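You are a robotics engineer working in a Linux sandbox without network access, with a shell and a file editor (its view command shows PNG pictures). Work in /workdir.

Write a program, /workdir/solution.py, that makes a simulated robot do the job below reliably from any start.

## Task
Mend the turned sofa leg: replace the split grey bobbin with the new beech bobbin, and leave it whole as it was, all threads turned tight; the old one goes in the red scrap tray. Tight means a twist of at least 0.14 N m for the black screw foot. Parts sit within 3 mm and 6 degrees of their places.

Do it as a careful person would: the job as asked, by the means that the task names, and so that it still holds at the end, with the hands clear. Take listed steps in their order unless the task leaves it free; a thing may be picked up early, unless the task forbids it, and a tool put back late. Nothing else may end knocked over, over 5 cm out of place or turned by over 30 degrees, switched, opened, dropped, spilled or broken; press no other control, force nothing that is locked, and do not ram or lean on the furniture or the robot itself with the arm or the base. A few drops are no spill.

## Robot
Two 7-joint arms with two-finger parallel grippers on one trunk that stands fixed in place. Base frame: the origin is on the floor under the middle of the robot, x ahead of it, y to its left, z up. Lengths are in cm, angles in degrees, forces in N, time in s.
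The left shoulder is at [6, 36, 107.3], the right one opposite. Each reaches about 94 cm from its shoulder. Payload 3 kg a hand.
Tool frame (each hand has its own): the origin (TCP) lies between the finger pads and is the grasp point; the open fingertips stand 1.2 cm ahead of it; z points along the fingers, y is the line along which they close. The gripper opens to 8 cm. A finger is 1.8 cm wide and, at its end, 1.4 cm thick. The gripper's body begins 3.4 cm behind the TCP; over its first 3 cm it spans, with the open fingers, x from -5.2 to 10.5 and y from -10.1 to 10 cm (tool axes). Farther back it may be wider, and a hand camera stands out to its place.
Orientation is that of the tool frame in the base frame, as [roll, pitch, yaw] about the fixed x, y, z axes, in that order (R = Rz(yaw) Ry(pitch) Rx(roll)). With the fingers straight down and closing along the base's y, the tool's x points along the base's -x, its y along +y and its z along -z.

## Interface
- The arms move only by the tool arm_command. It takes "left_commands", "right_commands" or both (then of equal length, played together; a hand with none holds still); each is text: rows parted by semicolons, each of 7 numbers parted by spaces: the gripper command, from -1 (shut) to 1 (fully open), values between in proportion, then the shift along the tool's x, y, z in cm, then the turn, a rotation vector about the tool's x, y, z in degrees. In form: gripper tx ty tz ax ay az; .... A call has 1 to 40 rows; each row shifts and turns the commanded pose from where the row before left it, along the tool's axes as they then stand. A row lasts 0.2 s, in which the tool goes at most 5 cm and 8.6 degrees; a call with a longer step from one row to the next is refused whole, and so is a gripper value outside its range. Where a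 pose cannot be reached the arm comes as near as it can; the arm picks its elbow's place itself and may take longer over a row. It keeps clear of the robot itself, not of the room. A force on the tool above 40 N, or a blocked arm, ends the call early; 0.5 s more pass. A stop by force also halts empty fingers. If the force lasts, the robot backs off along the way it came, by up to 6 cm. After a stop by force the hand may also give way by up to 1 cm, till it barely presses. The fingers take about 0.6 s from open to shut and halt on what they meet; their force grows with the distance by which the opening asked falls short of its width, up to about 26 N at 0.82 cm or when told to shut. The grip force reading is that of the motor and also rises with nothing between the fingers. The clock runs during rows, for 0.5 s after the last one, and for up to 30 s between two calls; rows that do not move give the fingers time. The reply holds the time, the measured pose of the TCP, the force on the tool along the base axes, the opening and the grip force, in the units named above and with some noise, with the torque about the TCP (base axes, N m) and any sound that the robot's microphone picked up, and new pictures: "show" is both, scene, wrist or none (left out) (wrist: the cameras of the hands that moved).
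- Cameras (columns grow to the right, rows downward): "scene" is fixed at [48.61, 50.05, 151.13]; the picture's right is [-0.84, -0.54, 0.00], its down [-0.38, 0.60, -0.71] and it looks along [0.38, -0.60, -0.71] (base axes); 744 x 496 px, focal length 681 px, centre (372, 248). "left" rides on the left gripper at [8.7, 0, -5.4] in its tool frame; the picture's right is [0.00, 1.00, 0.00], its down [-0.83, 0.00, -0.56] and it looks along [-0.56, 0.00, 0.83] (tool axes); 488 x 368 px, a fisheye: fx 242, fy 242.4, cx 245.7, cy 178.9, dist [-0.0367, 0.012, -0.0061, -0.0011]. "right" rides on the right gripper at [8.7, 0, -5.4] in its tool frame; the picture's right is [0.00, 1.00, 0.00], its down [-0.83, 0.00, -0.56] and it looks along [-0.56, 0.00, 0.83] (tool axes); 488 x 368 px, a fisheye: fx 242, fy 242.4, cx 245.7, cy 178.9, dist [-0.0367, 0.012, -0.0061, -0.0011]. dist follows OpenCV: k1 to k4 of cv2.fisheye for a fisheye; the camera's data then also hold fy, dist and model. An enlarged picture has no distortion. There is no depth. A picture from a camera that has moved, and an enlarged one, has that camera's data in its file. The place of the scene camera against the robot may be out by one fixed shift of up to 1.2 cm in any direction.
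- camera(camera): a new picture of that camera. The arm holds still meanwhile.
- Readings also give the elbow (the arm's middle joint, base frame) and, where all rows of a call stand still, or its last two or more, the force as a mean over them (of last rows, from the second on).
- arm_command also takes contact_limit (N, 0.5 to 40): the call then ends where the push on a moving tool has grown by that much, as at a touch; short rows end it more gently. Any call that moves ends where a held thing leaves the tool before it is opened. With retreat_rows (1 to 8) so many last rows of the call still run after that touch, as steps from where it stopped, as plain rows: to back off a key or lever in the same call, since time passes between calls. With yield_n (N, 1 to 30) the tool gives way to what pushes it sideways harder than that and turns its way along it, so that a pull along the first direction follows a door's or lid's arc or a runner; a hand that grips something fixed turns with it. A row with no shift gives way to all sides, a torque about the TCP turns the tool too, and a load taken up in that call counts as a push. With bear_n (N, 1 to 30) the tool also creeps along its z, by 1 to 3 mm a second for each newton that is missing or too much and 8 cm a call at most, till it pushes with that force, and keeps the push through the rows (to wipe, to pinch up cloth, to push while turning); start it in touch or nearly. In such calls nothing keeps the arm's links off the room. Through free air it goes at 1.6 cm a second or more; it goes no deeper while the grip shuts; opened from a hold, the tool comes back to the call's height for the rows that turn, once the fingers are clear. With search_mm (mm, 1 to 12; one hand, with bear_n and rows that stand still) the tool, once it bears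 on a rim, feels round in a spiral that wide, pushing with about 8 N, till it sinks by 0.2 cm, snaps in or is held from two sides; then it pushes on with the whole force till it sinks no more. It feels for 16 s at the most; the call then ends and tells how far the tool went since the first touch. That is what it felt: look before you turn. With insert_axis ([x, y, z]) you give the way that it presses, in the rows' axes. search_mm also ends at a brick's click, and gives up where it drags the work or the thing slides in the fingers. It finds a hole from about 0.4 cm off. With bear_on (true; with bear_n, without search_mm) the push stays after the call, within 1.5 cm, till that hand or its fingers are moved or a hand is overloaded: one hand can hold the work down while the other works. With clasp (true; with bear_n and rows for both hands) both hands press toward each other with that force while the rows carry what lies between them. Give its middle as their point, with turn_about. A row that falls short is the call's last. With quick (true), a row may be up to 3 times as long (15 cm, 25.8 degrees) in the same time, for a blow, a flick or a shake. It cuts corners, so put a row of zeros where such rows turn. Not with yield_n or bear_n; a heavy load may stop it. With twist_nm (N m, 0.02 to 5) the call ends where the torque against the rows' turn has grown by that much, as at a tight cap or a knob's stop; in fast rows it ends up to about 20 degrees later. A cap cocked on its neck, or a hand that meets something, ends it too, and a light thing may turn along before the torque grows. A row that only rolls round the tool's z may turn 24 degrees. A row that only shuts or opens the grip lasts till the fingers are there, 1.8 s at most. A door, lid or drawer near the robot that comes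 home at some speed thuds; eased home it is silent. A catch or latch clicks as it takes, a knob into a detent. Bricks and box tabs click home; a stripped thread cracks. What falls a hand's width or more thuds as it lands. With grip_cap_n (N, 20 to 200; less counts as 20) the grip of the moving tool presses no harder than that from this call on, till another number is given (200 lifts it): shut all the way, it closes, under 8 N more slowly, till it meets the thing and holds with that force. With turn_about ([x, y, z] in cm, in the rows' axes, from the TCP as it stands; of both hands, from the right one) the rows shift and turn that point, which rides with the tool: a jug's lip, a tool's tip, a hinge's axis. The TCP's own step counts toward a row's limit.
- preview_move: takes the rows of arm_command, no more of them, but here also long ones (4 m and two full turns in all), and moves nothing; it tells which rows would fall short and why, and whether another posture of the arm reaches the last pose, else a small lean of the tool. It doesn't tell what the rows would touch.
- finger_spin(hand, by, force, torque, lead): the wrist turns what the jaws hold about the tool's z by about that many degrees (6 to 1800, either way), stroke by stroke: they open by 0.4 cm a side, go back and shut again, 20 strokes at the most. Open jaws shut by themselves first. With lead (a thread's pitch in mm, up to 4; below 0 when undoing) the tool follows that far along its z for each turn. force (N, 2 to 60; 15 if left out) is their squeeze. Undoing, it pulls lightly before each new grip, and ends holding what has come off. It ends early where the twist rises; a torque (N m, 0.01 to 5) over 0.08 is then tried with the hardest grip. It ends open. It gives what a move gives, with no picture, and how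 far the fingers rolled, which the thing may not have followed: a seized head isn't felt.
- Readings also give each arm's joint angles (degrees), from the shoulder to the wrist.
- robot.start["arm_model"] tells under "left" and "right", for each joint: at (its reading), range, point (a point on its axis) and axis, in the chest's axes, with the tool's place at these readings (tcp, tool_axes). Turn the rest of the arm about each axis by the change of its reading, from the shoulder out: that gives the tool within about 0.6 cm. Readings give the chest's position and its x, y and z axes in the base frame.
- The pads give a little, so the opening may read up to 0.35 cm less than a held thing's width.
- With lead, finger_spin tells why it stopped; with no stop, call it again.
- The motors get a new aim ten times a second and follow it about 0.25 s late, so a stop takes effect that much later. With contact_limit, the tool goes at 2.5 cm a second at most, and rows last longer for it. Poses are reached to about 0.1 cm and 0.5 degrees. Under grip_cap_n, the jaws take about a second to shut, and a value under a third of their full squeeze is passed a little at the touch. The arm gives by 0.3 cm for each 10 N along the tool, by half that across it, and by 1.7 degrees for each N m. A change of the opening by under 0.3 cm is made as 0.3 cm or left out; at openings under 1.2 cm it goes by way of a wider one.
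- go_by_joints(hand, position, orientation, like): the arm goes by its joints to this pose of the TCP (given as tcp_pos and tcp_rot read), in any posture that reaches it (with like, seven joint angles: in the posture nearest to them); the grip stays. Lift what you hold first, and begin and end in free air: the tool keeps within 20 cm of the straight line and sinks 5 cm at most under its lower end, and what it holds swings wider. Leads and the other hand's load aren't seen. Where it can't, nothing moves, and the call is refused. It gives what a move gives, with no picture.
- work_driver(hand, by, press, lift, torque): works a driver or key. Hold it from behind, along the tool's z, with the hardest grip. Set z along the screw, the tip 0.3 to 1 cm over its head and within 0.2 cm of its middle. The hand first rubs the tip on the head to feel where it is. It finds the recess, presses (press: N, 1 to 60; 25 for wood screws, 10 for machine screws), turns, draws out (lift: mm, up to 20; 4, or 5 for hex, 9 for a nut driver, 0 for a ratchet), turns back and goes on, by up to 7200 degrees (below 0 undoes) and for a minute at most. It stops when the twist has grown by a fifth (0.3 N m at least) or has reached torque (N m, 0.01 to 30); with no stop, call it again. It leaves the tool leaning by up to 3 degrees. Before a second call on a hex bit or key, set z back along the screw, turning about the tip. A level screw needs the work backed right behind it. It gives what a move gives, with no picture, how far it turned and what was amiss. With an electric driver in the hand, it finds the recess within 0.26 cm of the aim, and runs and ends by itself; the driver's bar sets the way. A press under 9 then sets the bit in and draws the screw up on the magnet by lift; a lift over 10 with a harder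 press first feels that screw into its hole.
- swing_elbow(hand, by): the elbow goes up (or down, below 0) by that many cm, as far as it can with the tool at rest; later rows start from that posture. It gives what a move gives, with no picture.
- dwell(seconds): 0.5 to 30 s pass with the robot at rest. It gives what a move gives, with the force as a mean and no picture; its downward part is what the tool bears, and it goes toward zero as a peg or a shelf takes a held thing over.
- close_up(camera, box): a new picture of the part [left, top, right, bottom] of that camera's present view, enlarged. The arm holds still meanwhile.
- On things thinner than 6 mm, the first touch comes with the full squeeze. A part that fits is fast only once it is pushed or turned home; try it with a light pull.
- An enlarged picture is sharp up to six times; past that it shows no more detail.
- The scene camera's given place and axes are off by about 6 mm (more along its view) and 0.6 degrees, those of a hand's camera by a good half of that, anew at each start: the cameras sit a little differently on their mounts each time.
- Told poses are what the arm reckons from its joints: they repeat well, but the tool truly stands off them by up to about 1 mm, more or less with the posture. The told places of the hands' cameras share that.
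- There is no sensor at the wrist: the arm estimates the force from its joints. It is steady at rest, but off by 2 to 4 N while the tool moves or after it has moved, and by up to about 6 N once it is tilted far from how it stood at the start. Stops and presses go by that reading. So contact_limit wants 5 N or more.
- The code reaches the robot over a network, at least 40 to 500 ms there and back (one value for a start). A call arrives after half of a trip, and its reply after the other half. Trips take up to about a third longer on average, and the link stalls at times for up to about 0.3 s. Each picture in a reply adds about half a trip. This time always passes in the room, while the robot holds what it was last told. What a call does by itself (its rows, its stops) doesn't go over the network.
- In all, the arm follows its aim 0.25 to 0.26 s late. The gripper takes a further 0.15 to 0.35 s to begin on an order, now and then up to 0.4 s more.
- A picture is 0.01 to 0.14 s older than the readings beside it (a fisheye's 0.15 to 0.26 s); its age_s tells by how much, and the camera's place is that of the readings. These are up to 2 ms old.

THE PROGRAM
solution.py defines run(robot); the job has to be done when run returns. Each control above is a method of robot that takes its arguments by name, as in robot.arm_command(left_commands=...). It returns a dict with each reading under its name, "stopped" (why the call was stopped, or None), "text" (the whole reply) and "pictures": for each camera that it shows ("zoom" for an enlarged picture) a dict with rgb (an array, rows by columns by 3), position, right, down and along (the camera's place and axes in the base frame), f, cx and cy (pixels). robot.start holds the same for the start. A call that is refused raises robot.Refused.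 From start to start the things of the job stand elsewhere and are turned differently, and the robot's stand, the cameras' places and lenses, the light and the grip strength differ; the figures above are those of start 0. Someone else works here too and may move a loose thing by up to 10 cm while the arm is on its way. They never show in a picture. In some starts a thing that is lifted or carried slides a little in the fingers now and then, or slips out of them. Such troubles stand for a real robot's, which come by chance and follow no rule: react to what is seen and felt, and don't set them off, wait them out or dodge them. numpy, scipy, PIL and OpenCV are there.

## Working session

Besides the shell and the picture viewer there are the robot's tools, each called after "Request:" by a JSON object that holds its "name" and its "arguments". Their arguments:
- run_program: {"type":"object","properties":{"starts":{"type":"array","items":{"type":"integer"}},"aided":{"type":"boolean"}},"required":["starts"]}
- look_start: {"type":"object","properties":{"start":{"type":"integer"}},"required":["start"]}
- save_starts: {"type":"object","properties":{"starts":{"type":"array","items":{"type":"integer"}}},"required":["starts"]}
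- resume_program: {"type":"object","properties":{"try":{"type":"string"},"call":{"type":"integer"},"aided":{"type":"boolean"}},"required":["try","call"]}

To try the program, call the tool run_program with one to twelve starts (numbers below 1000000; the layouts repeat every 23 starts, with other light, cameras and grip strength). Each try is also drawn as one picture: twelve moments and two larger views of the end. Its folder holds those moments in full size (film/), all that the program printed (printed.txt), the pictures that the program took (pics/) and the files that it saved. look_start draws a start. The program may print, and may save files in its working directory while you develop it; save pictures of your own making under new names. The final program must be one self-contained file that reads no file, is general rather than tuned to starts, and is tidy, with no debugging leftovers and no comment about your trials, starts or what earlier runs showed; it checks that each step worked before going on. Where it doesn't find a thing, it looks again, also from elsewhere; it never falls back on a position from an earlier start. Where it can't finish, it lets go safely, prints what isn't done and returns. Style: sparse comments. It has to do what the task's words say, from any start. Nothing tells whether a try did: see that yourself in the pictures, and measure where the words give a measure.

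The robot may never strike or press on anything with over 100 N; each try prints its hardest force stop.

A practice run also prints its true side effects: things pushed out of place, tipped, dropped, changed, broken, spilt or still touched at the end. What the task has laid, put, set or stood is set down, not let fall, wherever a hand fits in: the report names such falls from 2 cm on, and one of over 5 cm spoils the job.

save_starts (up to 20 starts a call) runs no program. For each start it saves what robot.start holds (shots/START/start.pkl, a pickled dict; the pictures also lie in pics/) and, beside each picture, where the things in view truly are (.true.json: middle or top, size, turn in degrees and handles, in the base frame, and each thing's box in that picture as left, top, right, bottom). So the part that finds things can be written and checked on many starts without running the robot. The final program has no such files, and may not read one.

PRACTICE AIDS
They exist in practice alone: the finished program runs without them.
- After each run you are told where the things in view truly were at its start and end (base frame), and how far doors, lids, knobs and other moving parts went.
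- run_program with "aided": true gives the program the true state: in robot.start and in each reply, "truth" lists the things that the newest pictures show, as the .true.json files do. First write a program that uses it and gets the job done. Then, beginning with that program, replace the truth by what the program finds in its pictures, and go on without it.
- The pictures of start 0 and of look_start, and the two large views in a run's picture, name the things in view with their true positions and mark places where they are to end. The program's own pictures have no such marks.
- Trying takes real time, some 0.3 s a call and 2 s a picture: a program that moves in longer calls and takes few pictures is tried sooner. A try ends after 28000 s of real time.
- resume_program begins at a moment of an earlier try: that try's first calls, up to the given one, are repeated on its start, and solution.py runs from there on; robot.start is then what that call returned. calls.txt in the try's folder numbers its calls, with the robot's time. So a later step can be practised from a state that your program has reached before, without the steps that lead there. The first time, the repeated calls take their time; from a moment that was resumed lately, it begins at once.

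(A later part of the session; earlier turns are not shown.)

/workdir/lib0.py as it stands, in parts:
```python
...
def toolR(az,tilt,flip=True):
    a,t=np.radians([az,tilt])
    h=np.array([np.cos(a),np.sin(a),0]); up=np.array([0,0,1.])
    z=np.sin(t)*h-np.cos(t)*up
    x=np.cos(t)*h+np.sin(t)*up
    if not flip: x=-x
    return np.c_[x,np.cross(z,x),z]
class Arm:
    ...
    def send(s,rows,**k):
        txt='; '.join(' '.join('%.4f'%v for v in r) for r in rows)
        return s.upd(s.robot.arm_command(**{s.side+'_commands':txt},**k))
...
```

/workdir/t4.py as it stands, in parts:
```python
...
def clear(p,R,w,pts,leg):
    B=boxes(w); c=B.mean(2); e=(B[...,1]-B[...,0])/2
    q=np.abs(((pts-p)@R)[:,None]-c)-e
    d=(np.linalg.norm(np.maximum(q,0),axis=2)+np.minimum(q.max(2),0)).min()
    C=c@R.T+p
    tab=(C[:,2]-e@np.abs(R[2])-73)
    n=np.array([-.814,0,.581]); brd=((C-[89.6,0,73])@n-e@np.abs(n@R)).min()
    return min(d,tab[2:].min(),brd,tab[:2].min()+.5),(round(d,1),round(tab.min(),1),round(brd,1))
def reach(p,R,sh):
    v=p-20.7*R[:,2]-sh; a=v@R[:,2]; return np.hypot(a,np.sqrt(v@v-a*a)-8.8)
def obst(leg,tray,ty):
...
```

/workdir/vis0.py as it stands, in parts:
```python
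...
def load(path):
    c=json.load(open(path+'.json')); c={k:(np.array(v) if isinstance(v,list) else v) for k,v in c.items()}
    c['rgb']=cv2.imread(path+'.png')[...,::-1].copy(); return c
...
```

```bash
cd /workdir; cat > t5.py <<'E'
from t4 import *
import t4
def boxes(w):
    h=w/2
    B=[[-.9,.9,h,h+1.4,-.7,1.2],[-.9,.9,-h-1.4,-h,-.7,1.2],[-1.05,1.05,h+.2,h+2.6,-3.4,-.7],[-1.05,1.05,-h-2.6,-h-.2,-3.4,-.7],
    [-2,2,-10.2,10.2,-10.5,-3.4],[-2.5,2.5,-8,8,-10.5,-6],[-3.1,3.1,-4,4,-11,-8.5],[-2.6,2.6,-10.5,10.5,-15,-10],[-5.2,-2,-2,2,-8.4,-4.5],[7.7,11.5,-1.3,1.3,-8.5,-5],[2,8,-.6,.6,-10.2,-7.6],[-4.4,4.4,-3,3,-25,-10.8],[-3,3,-4.4,4.4,-25,-10.8]]
    return np.array(B).reshape(-1,3,2)
t4.boxes=boxes
rng=np.random.default_rng(0)
for s in [2,16,21]:
    T={}
    for c in ['scene','left','right']:
        for t in json.load(open(f'shots/{s}/pics/000_{c}.true.json'))['things']: T.setdefault(t['name'],t)
    b=np.array(T['new beech bobbin']['centre']); leg=T['dark leg collar']['centre'][:2]; pts=obst(leg,T['scrap tray']['top'][:2],T['scrap tray']['yaw'])
    print('start',s,b,leg)
    for mode,roll,hmax in [('g',0,.7),('g',10,.7),('g',20,.7),('g',20,1.1),('drag',40,0)]:
      best=[]
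      for k in range(30000):
        side,sh=[('L',np.array([6,36,107.3])),('R',np.array([6,-36,107.3]))][k%2]
        az=rng.uniform(-110,110);t=rng.uniform(0,50);rl=rng.uniform(-roll,roll);flip=bool(rng.integers(2));back=rng.uniform(0,1.2)
        h=np.array([np.cos(np.radians(az)),np.sin(np.radians(az)),0])
        R=Rot.from_rotvec(np.radians(rl)*h).as_matrix()@toolR(az,t,flip)
        if mode=='g':
            p=b-back*h; p[2]=73.2+1.2*abs(R[2,2])+.9*abs(R[2,0])+(2.9+1.4)*abs(R[2,1]); p[2]=max(p[2],73+hmax+1.2*abs(R[2,2])+.9*abs(R[2,0])); w=5.8
        else:
            p=np.array([*b[:2],75.5])-1.2*R[:,2]+[0,0,.9*abs(R[2,0])+1.4*abs(R[2,1])]; w=0
        r=reach(p,R,sh)
        if r>71.2: continue
        c,det=clear(p,R,w,pts,leg); best.append((min(det[0],det[2]),side,round(az),round(t),round(rl),flip,round(back,1),round(r,1),det))
      best.sort(reverse=True); print('  ',mode,roll,hmax,[tuple(map(lambda v:float(v) if isinstance(v,np.floating) else (tuple(map(float,v)) if isinstance(v,tuple) else v),x)) for x in best[:2]])
E
time python3 t5.py
```

```text
start 2 [84.2  0.9 74.2] [76.5, 1.5]
   g 0 0.7 [(-0.3, 'R', 70, 49, 0, False, 1.2, 70.8, (-0.0, -3.2, -0.3)), (-0.3, 'R', 70, 48, 0, False, 1.1, 70.9, (-0.1, -3.0, -0.3))]
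   g 10 0.7 [(0.1, 'R', 77, 43, -9, True, 1.1, 70.9, (0.1, 0.2, 0.3)), (0.0, 'R', 77, 45, -10, True, 0.9, 70.8, (0.0, 0.2, 0.3))]
   g 20 0.7 [(0.9, 'L', -8, 19, -20, False, 0.1, 71.1, (0.9, 0.2, 3.5)), (0.6, 'L', -10, 20, -14, False, 0.4, 71.1, (0.6, 0.2, 3.6))]
   g 20 1.1 [(0.9, 'L', -4, 16, -19, False, 0.6, 71.1, (0.9, 0.2, 4.1)), (0.8, 'L', -7, 21, -19, False, 0.2, 70.7, (0.8, 0.2, 3.6))]
   drag 40 0 [(2.4, 'L', -17, 21, -37, False, 0.3, 70.9, (2.4, 0.3, 2.5)), (2.3, 'L', -12, 17, -39, False, 0.5, 71.1, (2.3, 0.2, 2.8))]
start 16 [83.8  3.9 74.2] [76.5, 1.5]
   g 0 0.7 [(0.3, 'L', -65, 48, 0, True, 0.4, 68.8, (0.3, 0.7, 0.4)), (0.3, 'L', -66, 47, 0, False, 0.4, 69.0, (0.3, -2.9, 0.3))]
   g 10 0.7 [(1.3, 'L', 1, 13, -10, False, 0.6, 71.1, (1.3, 0.2, 4.7)), (1.2, 'L', 9, 13, -10, False, 0.8, 70.9, (1.2, 0.2, 5.1))]
   g 20 0.7 [(2.0, 'L', -5, 13, -18, False, 0.3, 70.8, (2.0, 0.2, 4.1)), (1.9, 'L', 1, 9, -18, False, 1.0, 70.8, (1.9, 0.2, 5.0))]
   g 20 1.1 [(1.9, 'L', 0, 12, -20, False, 0.6, 70.3, (1.9, 0.2, 4.6)), (1.9, 'L', -5, 12, -18, True, 0.5, 70.8, (1.9, 0.2, 2.1))]
   drag 40 0 [(3.7, 'L', -1, 8, -32, False, 1.2, 70.7, (3.7, 1.6, 4.7)), (3.6, 'L', 4, 7, -37, False, 0.3, 70.0, (3.6, 0.7, 4.8))]
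start 21 [84.7 -7.5 74.2] [76.5, -8.5]
   g 0 0.7 [(0.7, 'R', 39, 16, 0, False, 0.2, 71.1, (0.7, 0.7, 1.7)), (0.7, 'R', 37, 15, 0, True, 0.5, 71.1, (0.7, 0.7, 2.0))]
   g 10 0.7 [(1.1, 'R', 34, 19, 9, True, 0.5, 70.8, (1.1, 0.2, 1.5)), (1.0, 'R', 36, 16, 7, False, 0.8, 71.2, (1.0, 0.2, 1.4))]
   g 20 0.7 [(1.5, 'R', 31, 18, 15, False, 0.6, 70.9, (1.5, 0.2, 1.5)), (1.3, 'R', 32, 18, 18, True, 0.9, 71.1, (1.4, 0.2, 1.3))]
   g 20 1.1 [(1.4, 'R', 31, 20, 14, True, 0.1, 70.8, (1.4, 0.2, 1.4)), (1.4, 'R', 30, 21, 17, True, 0.3, 70.7, (1.6, 0.2, 1.4))]
   drag 40 0 [(2.2, 'R', 30, 18, 15, False, 0.6, 70.9, (2.2, 2.5, 2.2)), (2.1, 'R', 25, 16, 13, False, 1.0, 70.8, (2.1, 2.5, 3.0))]
real	1m35.057s
user	1m34.781s
sys	0m0.075s
```

```bash
cd /workdir; cat > ex5.py <<'E'
def tr(r,name):
    for t in r.get('truth',[]):
        if name in t['name']: return t['centre'],t['yaw'],t['tilt']
def brief(r): return {k:v for k,v in r.items() if not k.startswith(('left','chest','text','truth','pictures','right_j','right_el'))}
class Arm2(Arm):
    def __init__(s,*a):
        Arm.__init__(s,*a); s.cp,s.cR=s.p,s.R
    def go(s,p,R=None,step=4,ang=7,wait=0,**k):
        if R is None: R=s.cR
        p=np.array(p,float); s.p,s.R=s.cp,s.cR
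        rows=s.rows(p,R,step,ang)+[[s.grip,0,0,0,0,0,0]]*wait
        while len(rows)>40:
            s.send(rows[:40]); rows=rows[40:]
        r=s.send(rows,**k); s.cp,s.cR=(p,R) if not r['stopped'] else (s.p,s.R)
        return r
    def exact(s,p,R=None):
        s.go(p,R,wait=1)
        for i in range(3):
            e=np.array(p)-s.p
            print('   err',e.round(2),end='')
            if np.linalg.norm(e)<.04: break
            s.go(s.cp+e,wait=1)
        print()
def run(robot):
    A=Arm2(robot,'right')
    import time; t=time.time()
    for rows in ['1 0 0 -10 0 0 0; 1 20 0 10 0 0 0','1 0 0 -10 0 0 0; 1 0 0 0 0 0 -120','1 0 0 -3 0 0 0']:
        r=robot.preview_move(right_commands=rows); print({k:v for k,v in r.items() if k!='truth'},time.time()-t)
    leg=np.array([76.5,1.5])
    R=toolR(28,40); h=np.array([np.cos(np.radians(28)),np.sin(np.radians(28)),0]); n=np.array([-h[1],h[0],0])
    def zoom(): return robot.close_up(camera='right',box=[165,190,325,340])
    parts=[('new',74.8,5,[67.5,11],2.5),('collar',77.3,4.4,[66,18.1],1),('baluster',78.3,4.2,[66.2,-.9],2.6),('bead',80.9,3.4,[59,13.1],1.2),('ferrule',82.1,2.6,[60.1,6.1],1)]
    A.go([70,-2,88],R)
    for name,z0,d,spot,ht in parts:
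        A.grip=(d+1.2)/4-1
        g=np.r_[spot,74.68]-.1*h
        A.go([*g[:2],87.5],R); A.go(g+[0,0,1],step=3); A.exact(g)
        A.grip=-1; A.go(A.cp); print(name,'width',A.r['right_grip_width'],tr(zoom(),name))
        A.go([*g[:2],87],step=2); g=np.r_[leg,86.6]-.1*h
        A.go(g); print(tr(zoom(),name))
        for off in [.2*h,-.2*h,.3*n,.3*h,0*h] if name in('new','bead','ferrule') else [0*h]:
            A.exact(g+off); r=A.go(A.cp-[0,0,1.8],step=.3,contact_limit=6); 
            print(' off',off.round(2),A.p,bool(r['stopped']),r['right_wrist_force'],tr(zoom(),name))
            if off.any(): A.go([*A.cp[:2],86.6],step=1)
        r=A.go([*A.cp[:2],z0+1.68+.05],step=.5,contact_limit=6); print(' seat',A.p,r['stopped'],r['right_wrist_force'])
        A.grip=(d+1.2)/4-1; A.go(A.cp); A.go([*A.cp[:2],87.5],step=2); print(tr(zoom(),name))
    A.go([70,-2,92],toolR(340,0)); A.go([59,-14,85],toolR(270,0)); A.grip=.3
    A.go([59,-14,74.45],step=2); A.grip=-1; A.go(A.cp); print('foot',A.r['right_grip_width'])
    A.go([59,-14,88]); A.go([*leg,88]); A.exact([*leg,86.2]); print(tr(zoom(),'foot'))
    r=A.go(A.cp-[0,0,1.5],step=.2,contact_limit=5); print(brief(r),tr(zoom(),'foot'))
    for k in range(6):
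        r=robot.finger_spin(hand='right',by=720,lead=1.25,force=20,torque=.25); print(brief(r),tr(zoom(),'foot'))
        if r['stopped']: break
E
cat lib0.py ex5.py > solution.py
```

```text
(no output)
```

Request:
{"name": "resume_program", "arguments": {"try": "006_start1", "call": 110, "aided": true}}

```text
start 1: the program ran to its end; ended at 885 s after 205 calls; force stops 1, the hardest at 44 N; side effects: none; picture: runs/007_start1/film.png
truly, at the start (base frame, cm): new beech bobbin middle [67.2, 11.5, 74.2], turned -21.0 degrees; dark leg collar middle [76.5, 1.5, 77.8], turned -90.0 degrees; grey leg baluster middle [76.5, 1.5, 79.6], turned -90.0 degrees; white leg bead middle [76.5, 1.5, 81.5], turned -90.0 degrees; brass leg ferrule middle [76.5, 1.5, 82.6], turned -90.0 degrees; black screw foot middle [76.5, 1.5, 84.1], turned -90.0 degrees; split grey bobbin middle [76.5, 1.5, 76.0], turned -90.0 degrees; scrap tray top [71.0, -11.4, 73.4], turned -109.0 degrees; green velvet swatch middle [64.0, 28.8, 74.4], turned -90.0 degrees; teal corduroy swatch middle [62.0, 36.4, 74.4], turned -90.0 degrees; ribbed card rest middle [72.0, 32.6, 73.6], turned -90.0 degrees; red canvas swatch middle [78.0, 28.8, 74.4], turned -90.0 degrees; brass post cap middle [60.0, 42.8, 73.6], turned -90.0 degrees
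truly, at the end (base frame, cm): new beech bobbin middle [76.5, 1.5, 78.5], turned -26.0 degrees; dark leg collar middle [76.5, 1.5, 80.3], turned -95.0 degrees; grey leg baluster middle [76.5, 1.5, 82.1], turned -95.0 degrees; white leg bead middle [76.5, 1.5, 84.0], turned -104.0 degrees; brass leg ferrule middle [75.6, 1.2, 85.1], turned 37.0 degrees; black screw foot middle [78.9, 29.4, 76.2], turned -114.0 degrees; split grey bobbin middle [76.5, 1.5, 76.0], turned -93.0 degrees; scrap tray top [71.1, -11.5, 73.4], turned -110.0 degrees; red scrap tray middle [71.1, -11.5, 74.4], turned -110.0 degrees; sofa leg leaflet middle [99.2, 1.5, 86.3], turned -90.0 degrees; red canvas swatch middle [78.0, 28.9, 74.4], turned -90.0 degrees; green velvet swatch middle [64.0, 28.8, 74.4], turned -90.0 degrees; ribbed card rest middle [72.0, 32.6, 73.6], turned -90.0 degrees; teal corduroy swatch middle [62.0, 36.4, 74.4], turned -90.0 degrees; brass post cap middle [60.0, 42.8, 73.6], turned -90.0 degrees; blue twill swatch middle [78.2, 36.4, 74.4], turned -90.0 degrees
rom after the stop); the commanded pose is now the measured one'} ([76.7, 1.7, 86.5], -51.0, 1)
{'stopped': None, 'clock': 660.9, 'right_tcp_pos': [76.76, 1.66, 87.1], 'right_tcp_rot': [-179.7, 0.5, -90.3], 'right_wrist_force': [-1.9, -0.3, -0.3], 'right_mean force': [-1.83, -0.35, -0.33], 'right_moment': [-0.1, -0.02, 0.06], 'right_grip_width': 4.75, 'right_gripper_force': 0.1, 'stops so far': '1, the hardest at 44 N', 'fingers rolled': 720.0, 'strokes': 6} ([76.7, 1.8, 86.4], -52.0, 0)
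{'stopped': None, 'clock': 715.3, 'right_tcp_pos': [76.6, 1.47, 87.35], 'right_tcp_rot': [-179.6, 0.5, -90.7], 'right_wrist_force': [0.1, 2.3, 0.8], 'right_mean force': [0.13, 2.29, 0.99], 'right_moment': [-0.3, 0.09, 0.13], 'right_grip_width': 4.75, 'right_gripper_force': 0.0, 'stops so far': '1, the hardest at 44 N', 'fingers rolled': 720.0, 'strokes': 6} ([76.5, 1.9, 86.4], -50.0, 0)
{'stopped': None, 'clock': 770.2, 'right_tcp_pos': [76.56, 1.45, 87.59], 'right_tcp_rot': [-179.7, 0.9, -91.2], 'right_wrist_force': [0.2, -0.2, 0.1], 'right_mean force': [0.25, -0.17, -0.03], 'right_moment': [-0.18, 0.05, -0.01], 'right_grip_width': 4.77, 'right_gripper_force': 0.0, 'stops so far': '1, the hardest at 44 N', 'fingers rolled': 720.0, 'strokes': 6} ([76.5, 2.0, 86.4], -48.0, 0)
{'stopped': None, 'clock': 825.4, 'right_tcp_pos': [76.54, 1.34, 87.86], 'right_tcp_rot': [-179.9, 1.2, -91.7], 'right_wrist_force': [-1.3, 0.0, 2.3], 'right_mean force': [-1.31, 0.09, 2.48], 'right_moment': [-0.04, -0.04, 0.05], 'right_grip_width': 4.74, 'right_gripper_force': 0.0, 'stops so far': '1, the hardest at 44 N', 'fingers rolled': 720.0, 'strokes': 6} ([76.5, 1.9, 86.4], -50.0, 0)
{'stopped': None, 'clock': 880.1, 'right_tcp_pos': [76.41, 1.38, 88.05], 'right_tcp_rot': [-179.9, 1.8, -91.7], 'right_wrist_force': [-0.7, 1.6, 0.6], 'right_mean force': [-0.75, 1.64, 0.64], 'right_moment': [-0.45, 0.08, -0.02], 'right_grip_width': 4.69, 'right_gripper_force': 0.1, 'stops so far': '1, the hardest at 44 N', 'fingers rolled': 720.0, 'strokes': 6} ([78.9, 29.4, 76.2], -116.0, 90)
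{'stopped': 'the jaws are shut, and hold nothing', 'clock': 884.7, 'right_tcp_pos': [76.41, 1.38, 88.05], 'right_tcp_rot': [-179.9, 1.8, -91.7], 'right_wrist_force': [-0.8, 1.5, 0.6], 'right_mean force': [-0.79, 1.57, 0.62], 'right_moment': [-0.43, 0.07, -0.01], 'right_grip_width': 0.0, 'right_gripper_force': 7.7, 'stops so far': '1, the hardest at 44 N', 'fingers rolled': 0.0, 'strokes': 0} ([78.9, 29.4, 76.2], -114.0, 90)
```

```bash
cd /workdir; cat runs/007_start1/printed.txt | cut -c1-700
```

```text
{'stopped': None, 'text': 'right hand would fall short: row 2 (row 2: the arm is stretched; short by 4.6 cm and 0.0 degrees; no clear posture reaches the last pose from here)', 'right hand would fall short': 'row 2 (row 2: the arm is stretched; short by 4.6 cm and 0.0 degrees; no clear posture reaches the last pose from here)', 'pictures': {}} 0.5469496250152588
{'stopped': None, 'text': 'every row is in reach', 'every row is in reach': '', 'pictures': {}} 0.804973840713501
{'stopped': None, 'text': 'every row is in reach', 'every row is in reach': '', 'pictures': {}} 1.0291931629180908
   err [-0.07  0.08  0.03]   err [ 0.   -0.02 -0.07]   err [ 0.   -0.03  0.02]
new width 4.83 ([67.4, 11.1, 74.3], -21.0, 1)
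([76.6, 1.6, 86.2], -21.0, 1)
   err [-0.13 -0.07 -0.05]   err [0.02 0.02 0.04]   err [0.01 0.02 0.02]
 off [0.18 0.09 0.  ] [76.57  1.55 85.62] True [-1.3, 0.6, 0.4] ([76.6, 1.7, 85.3], -21.0, 1)
   err [-0.   -0.02 -0.02]
 off [-0.18 -0.09 -0.  ] [76.4   1.36 84.84] False [3.2, -0.6, 0.5] ([76.4, 1.5, 84.4], -21.0, 1)
   err [-0.02 -0.04  0.  ]   err [-0.03 -0.04 -0.02]   err [0.02 0.08 0.02]
 off [-0.14  0.26  0.  ] [76.31  1.78 85.72] True [-1.7, 1.6, -1.1] ([76.4, 1.9, 85.3], -21.0, 1)
   err [0.06 0.02 0.02]   err [-0.03 -0.04  0.05]   err [ 0.03  0.08 -0.04]
 off [0.26 0.14 0.  ] [76.71  1.6  85.64] True [-2.1, -0.3, -1.4] ([76.8, 1.7, 85.3], -21.0, 4)
   err [ 0.01 -0.02 -0.04]   err [ 0.01 -0.03 -0.04]   err [0.01 0.   0.06]
 off [0. 0. 0.] [76.45  1.44 84.78] False [-0.7, 1.0, -0.1] ([76.5, 1.6, 84.4], -21.0, 4)
 seat [76.49  1.37 78.96] stopped in row 14 (right hand): the force on the tool changed by as much as was asked; the commanded pose now lies on the row's line, as far along as the tool got [0.3, 0.8, 1.9]
([76.5, 1.5, 78.5], -21.0, 0)
   err [ 0.03 -0.13 -0.03]   err [-0.04 -0.01 -0.01]   err [-0.04 -0.01 -0.01]
collar width 4.23 ([66.0, 18.1, 73.5], -90.0, 0)
([76.6, 1.7, 85.6], -90.0, 0)
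   err [-0.06 -0.06 -0.05]   err [-0.02 -0.01  0.01]
 off [0. 0. 0.] [76.44  1.44 85.46] True [-1.0, -1.2, 1.4] ([76.6, 1.6, 84.4], -89.0, 5)
 seat [76.36  1.38 81.98] stopped in row 9 (right hand): the force on the tool changed by as much as was asked; the commanded pose now lies on the row's line, as far along as the tool got [-1.4, 0.6, -1.4]
([76.5, 1.5, 80.3], -89.0, 0)
   err [-0.07 -0.15  0.  ]   err [-0.02 -0.04  0.02]   err [-0.02 -0.04  0.02]
baluster width 4.0 ([66.1, -0.9, 74.3], -89.0, 0)
([76.5, 1.7, 86.3], -89.0, 0)
   err [-0.04 -0.05 -0.07]   err [ 0.06 -0.02  0.03]   err [-0.03 -0.05  0.06]
 off [0. 0. 0.] [76.4   1.41 84.87] False [-3.1, 0.4, -0.3] ([76.5, 1.5, 84.5], -89.0, 0)
 seat [76.48  1.36 82.44] stopped in row 7 (right hand): the force on the tool changed by as much as was asked; the commanded pose now lies on the row's line, as far along as the tool got [-1.8, 0.1, 0.7]
([76.5, 1.5, 82.1], -89.0, 0)
   err [ 0.07 -0.06 -0.06]   err [0.03 0.04 0.06]   err [-0.07 -0.02 -0.06]
bead width 3.21 ([59.0, 13.2, 73.7], -89.0, 1)
([76.5, 1.5, 85.7], -89.0, 2)
   err [ 0.1  -0.04  0.01]   err [-0.01  0.01 -0.02]
 off [0.18 0.09 0.  ] [76.62  1.57 85.52] True [-1.8, -0.3, -1.2] ([76.8, 1.8, 84.6], -87.0, 11)
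   err [ 0.02  0.05 -0.06]   err [ 0.03  0.04 -0.06]   err [-0.03 -0.1   0.09]
 off [-0.18 -0.09 -0.  ] [76.29  1.31 84.95] False [0.5, -2.3, 2.0] ([76.4, 1.5, 84.0], -84.0, 3)
   err [-0.02  0.03 -0.05]   err [-0.03  0.03 -0.06]   err [ 0.03 -0.06  0.06]
 off [-0.14  0.26  0.  ] [76.29  1.75 85.61] True [-0.1, -0.1, 0.9] ([76.4, 1.9, 84.7], -83.0, 3)
   err [ 0.09  0.09 -0.01]   err [-0.09  0.    0.06]   err [ 0.07 -0.07 -0.05]
 off [0.26 0.14 0.  ] [76.73  1.59 85.58] True [-1.1, 2.1, 2.6] ([76.9, 1.8, 84.7], -83.0, 3)
   err [-0.01  0.06  0.04]   err [ 0.06 -0.03 -0.05]   err [-0.03 -0.06  0.03]
 off [0. 0. 0.] [76.42  1.39 85.41] True [-0.9, -0.4, 0.0] ([76.6, 1.6, 84.5], -83.0, 3)
 seat [76.41  1.35 85.34] stopped in row 2 (right hand): the force on the tool changed by as much as was asked; the commanded pose now lies on the row's line, as far along as the tool got [0.8, 0.6, -0.2]
([76.5, 1.5, 84.0], -82.0, 0)
   err [-0.02 -0.02 -0.05]   err [-0.03 -0.02  0.08]   err [-0.02 -0.05 -0.03]
ferrule width 2.44 ([60.0, 6.2, 73.5], -89.0, 0)
([76.5, 1.7, 85.4], -89.0, 0)
   err [-0.03 -0.12 -0.03]   err [ 0.02  0.02 -0.02]
 off [0.18 0.09 0.  ] [76.61  1.56 86.3 ] True [-1.2, 1.5, 0.5] ([76.7, 1.7, 85.1], -89.0, 0)
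   err [0.07 0.03 0.04]   err [-0.04 -0.   -0.02]   err [-0.04 -0.   -0.04]
 off [-0.18 -0.09 -0.  ] [76.18  1.4  86.28] True [0.5, -0.8, 1.4] ([76.3, 1.5, 85.1], -89.0, 0)
   err [0.02 0.03 0.06]   err [ 0.01  0.04 -0.06]   err [ 0.01  0.03 -0.05]
 off [-0.14  0.26  0.  ] [76.34  1.85 86.28] True [-1.2, -1.5, -0.5] ([76.5, 2.0, 85.1], -89.0, 0)
   err [0.07 0.08 0.05]   err [-0.03  0.03 -0.03]   err [ 0.01 -0.06 -0.02]
 off [0.26 0.14 0.  ] [76.71  1.62 86.28] True [1.1, 0.0, 2.4] ([76.9, 1.8, 85.1], -89.0, 1)
   err [0.   0.02 0.07]   err [-0.01  0.   -0.01]
 off [0. 0. 0.] [76.42  1.5  86.28] True [-0.3, -0.4, 0.6] ([76.6, 1.7, 85.1], -89.0, 0)
 seat [76.42  1.47 86.27] stopped in row 3 (right hand): the force on the tool changed by as much as was asked; the commanded pose now lies on the row's line, as far along as the tool got [0.3, 0.5, 3.0]
([76.5, 1.7, 85.1], -89.0, 0)
foot 3.04
   err [-0.04  0.02 -0.73]   err [-0.05 -0.04 -0.7 ]   err [-0.09 -0.08 -0.61]
([76.6, 1.7, 86.4], -51.0, 1)
{'stopped': 'stopped in row 2 (right hand): the force on the tool passed its limit at 44 N (the readings are from after the stop); the commanded pose is now the measured one', 'clock': 607.7, 'right_tcp_pos': [76.76, 1.67, 86.84], 'right_tcp_rot': [-179.2, 0.7, -90.0], 'right_wrist_force': [-2.0, -1.3, 3.8], 'right_moment': [-0.15, -0.02, -0.09], 'right_grip_width': 3.03, 'right_gripper_force': 43.4, "right joints allow a turn about the tool's z of": [180.0, -160.0], 'stops so far': '1, the hardest at 44 N', 'stopped in row 2 (right hand)': 'the force on the tool passed its limit at 44 N (the readings are from after the stop); the commanded pose is now the measured one'} ([76.7, 1.7, 86.5], 
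{'stopped': None, 'clock': 660.9, 'right_tcp_pos': [76.76, 1.66, 87.1], 'right_tcp_rot': [-179.7, 0.5, -90.3], 'right_wrist_force': [-1.9, -0.3, -0.3], 'right_mean force': [-1.83, -0.35, -0.33], 'right_moment': [-0.1, -0.02, 0.06], 'right_grip_width': 4.75, 'right_gripper_force': 0.1, 'stops so far': '1, the hardest at 44 N', 'fingers rolled': 720.0, 'strokes': 6} ([76.7, 1.8, 86.4], -52.0, 0)
{'stopped': None, 'clock': 715.3, 'right_tcp_pos': [76.6, 1.47, 87.35], 'right_tcp_rot': [-179.6, 0.5, -90.7], 'right_wrist_force': [0.1, 2.3, 0.8], 'right_mean force': [0.13, 2.29, 0.99], 'right_moment': [-0.3, 0.09, 0.13], 'right_grip_width': 4.75, 'right_gripper_force': 0.0, 'stops so far': '1, the hardest at 44 N', 'fingers rolled': 720.0, 'strokes': 6} ([76.5, 1.9, 86.4], -50.0, 0)
{'stopped': None, 'clock': 770.2, 'right_tcp_pos': [76.56, 1.45, 87.59], 'right_tcp_rot': [-179.7, 0.9, -91.2], 'right_wrist_force': [0.2, -0.2, 0.1], 'right_mean force': [0.25, -0.17, -0.03], 'right_moment': [-0.18, 0.05, -0.01], 'right_grip_width': 4.77, 'right_gripper_force': 0.0, 'stops so far': '1, the hardest at 44 N', 'fingers rolled': 720.0, 'strokes': 6} ([76.5, 2.0, 86.4], -48.0, 0)
{'stopped': None, 'clock': 825.4, 'right_tcp_pos': [76.54, 1.34, 87.86], 'right_tcp_rot': [-179.9, 1.2, -91.7], 'right_wrist_force': [-1.3, 0.0, 2.3], 'right_mean force': [-1.31, 0.09, 2.48], 'right_moment': [-0.04, -0.04, 0.05], 'right_grip_width': 4.74, 'right_gripper_force': 0.0, 'stops so far': '1, the hardest at 44 N', 'fingers rolled': 720.0, 'strokes': 6} ([76.5, 1.9, 86.4], -50.0, 0)
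{'stopped': None, 'clock': 880.1, 'right_tcp_pos': [76.41, 1.38, 88.05], 'right_tcp_rot': [-179.9, 1.8, -91.7], 'right_wrist_force': [-0.7, 1.6, 0.6], 'right_mean force': [-0.75, 1.64, 0.64], 'right_moment': [-0.45, 0.08, -0.02], 'right_grip_width': 4.69, 'right_gripper_force': 0.1, 'stops so far': '1, the hardest at 44 N', 'fingers rolled': 720.0, 'strokes': 6} ([78.9, 29.4, 76.2], -116.0, 90)
{'stopped': 'the jaws are shut, and hold nothing', 'clock': 884.7, 'right_tcp_pos': [76.41, 1.38, 88.05], 'right_tcp_rot': [-179.9, 1.8, -91.7], 'right_wrist_force': [-0.8, 1.5, 0.6], 'right_mean force': [-0.79, 1.57, 0.62], 'right_moment': [-0.43, 0.07, -0.01], 'right_grip_width': 0.0, 'right_gripper_force': 7.7, 'stops so far': '1, the hardest at 44 N', 'fingers rolled': 0.0, 'strokes': 0} ([78.9, 29.4, 76.2], -114.0, 90)
```

```bash
cd /workdir; cat > ex6.py <<'E'
def tr(r,name):
    for t in r.get('truth',[]):
        if name in t['name']: return np.array(t['centre'])
def run(robot):
    L=Arm(robot,'left'); A=Arm(robot,'right')
    leg=tr(robot.start,'collar'); b=tr(robot.start,'new')
    log={'leg':leg,'bob':b,'start':{k:v for k,v in robot.start.items() if k!='pictures'}}
    def shot(name,r,cam='zoom'): log[name]=dict(r['pictures'][cam],tcp=A.p,R=A.R,w=A.r['right_grip_width'])
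    L.go([42,36,106])
    A.go([56,-14,102],toolR(-90,0),ang=8.4); A.go([58,-12,100],toolR(15,40),ang=8.4); shot('s1',robot.camera(camera='right'),'right')
    A.grip=-.25; A.go([60,8,100],toolR(15,40)); shot('s2',robot.camera(camera='right'),'right')
    shot('f3',robot.close_up(camera='right',box=[165,190,325,340]))
    A.grip=.25
    A.go([leg[0],leg[1],89],toolR(28,40)); shot('foot1',robot.close_up(camera='right',box=[165,170,325,330]))
    A.grip=1
    A.go([leg[0]-4,leg[1]-2,87],toolR(28,40)); shot('foot2',robot.close_up(camera='right',box=[165,70,325,230]))
    pickle.dump(log,open('log.pkl','wb'))
E
cat lib0.py ex6.py > solution.py
```

```text
(no output)
```

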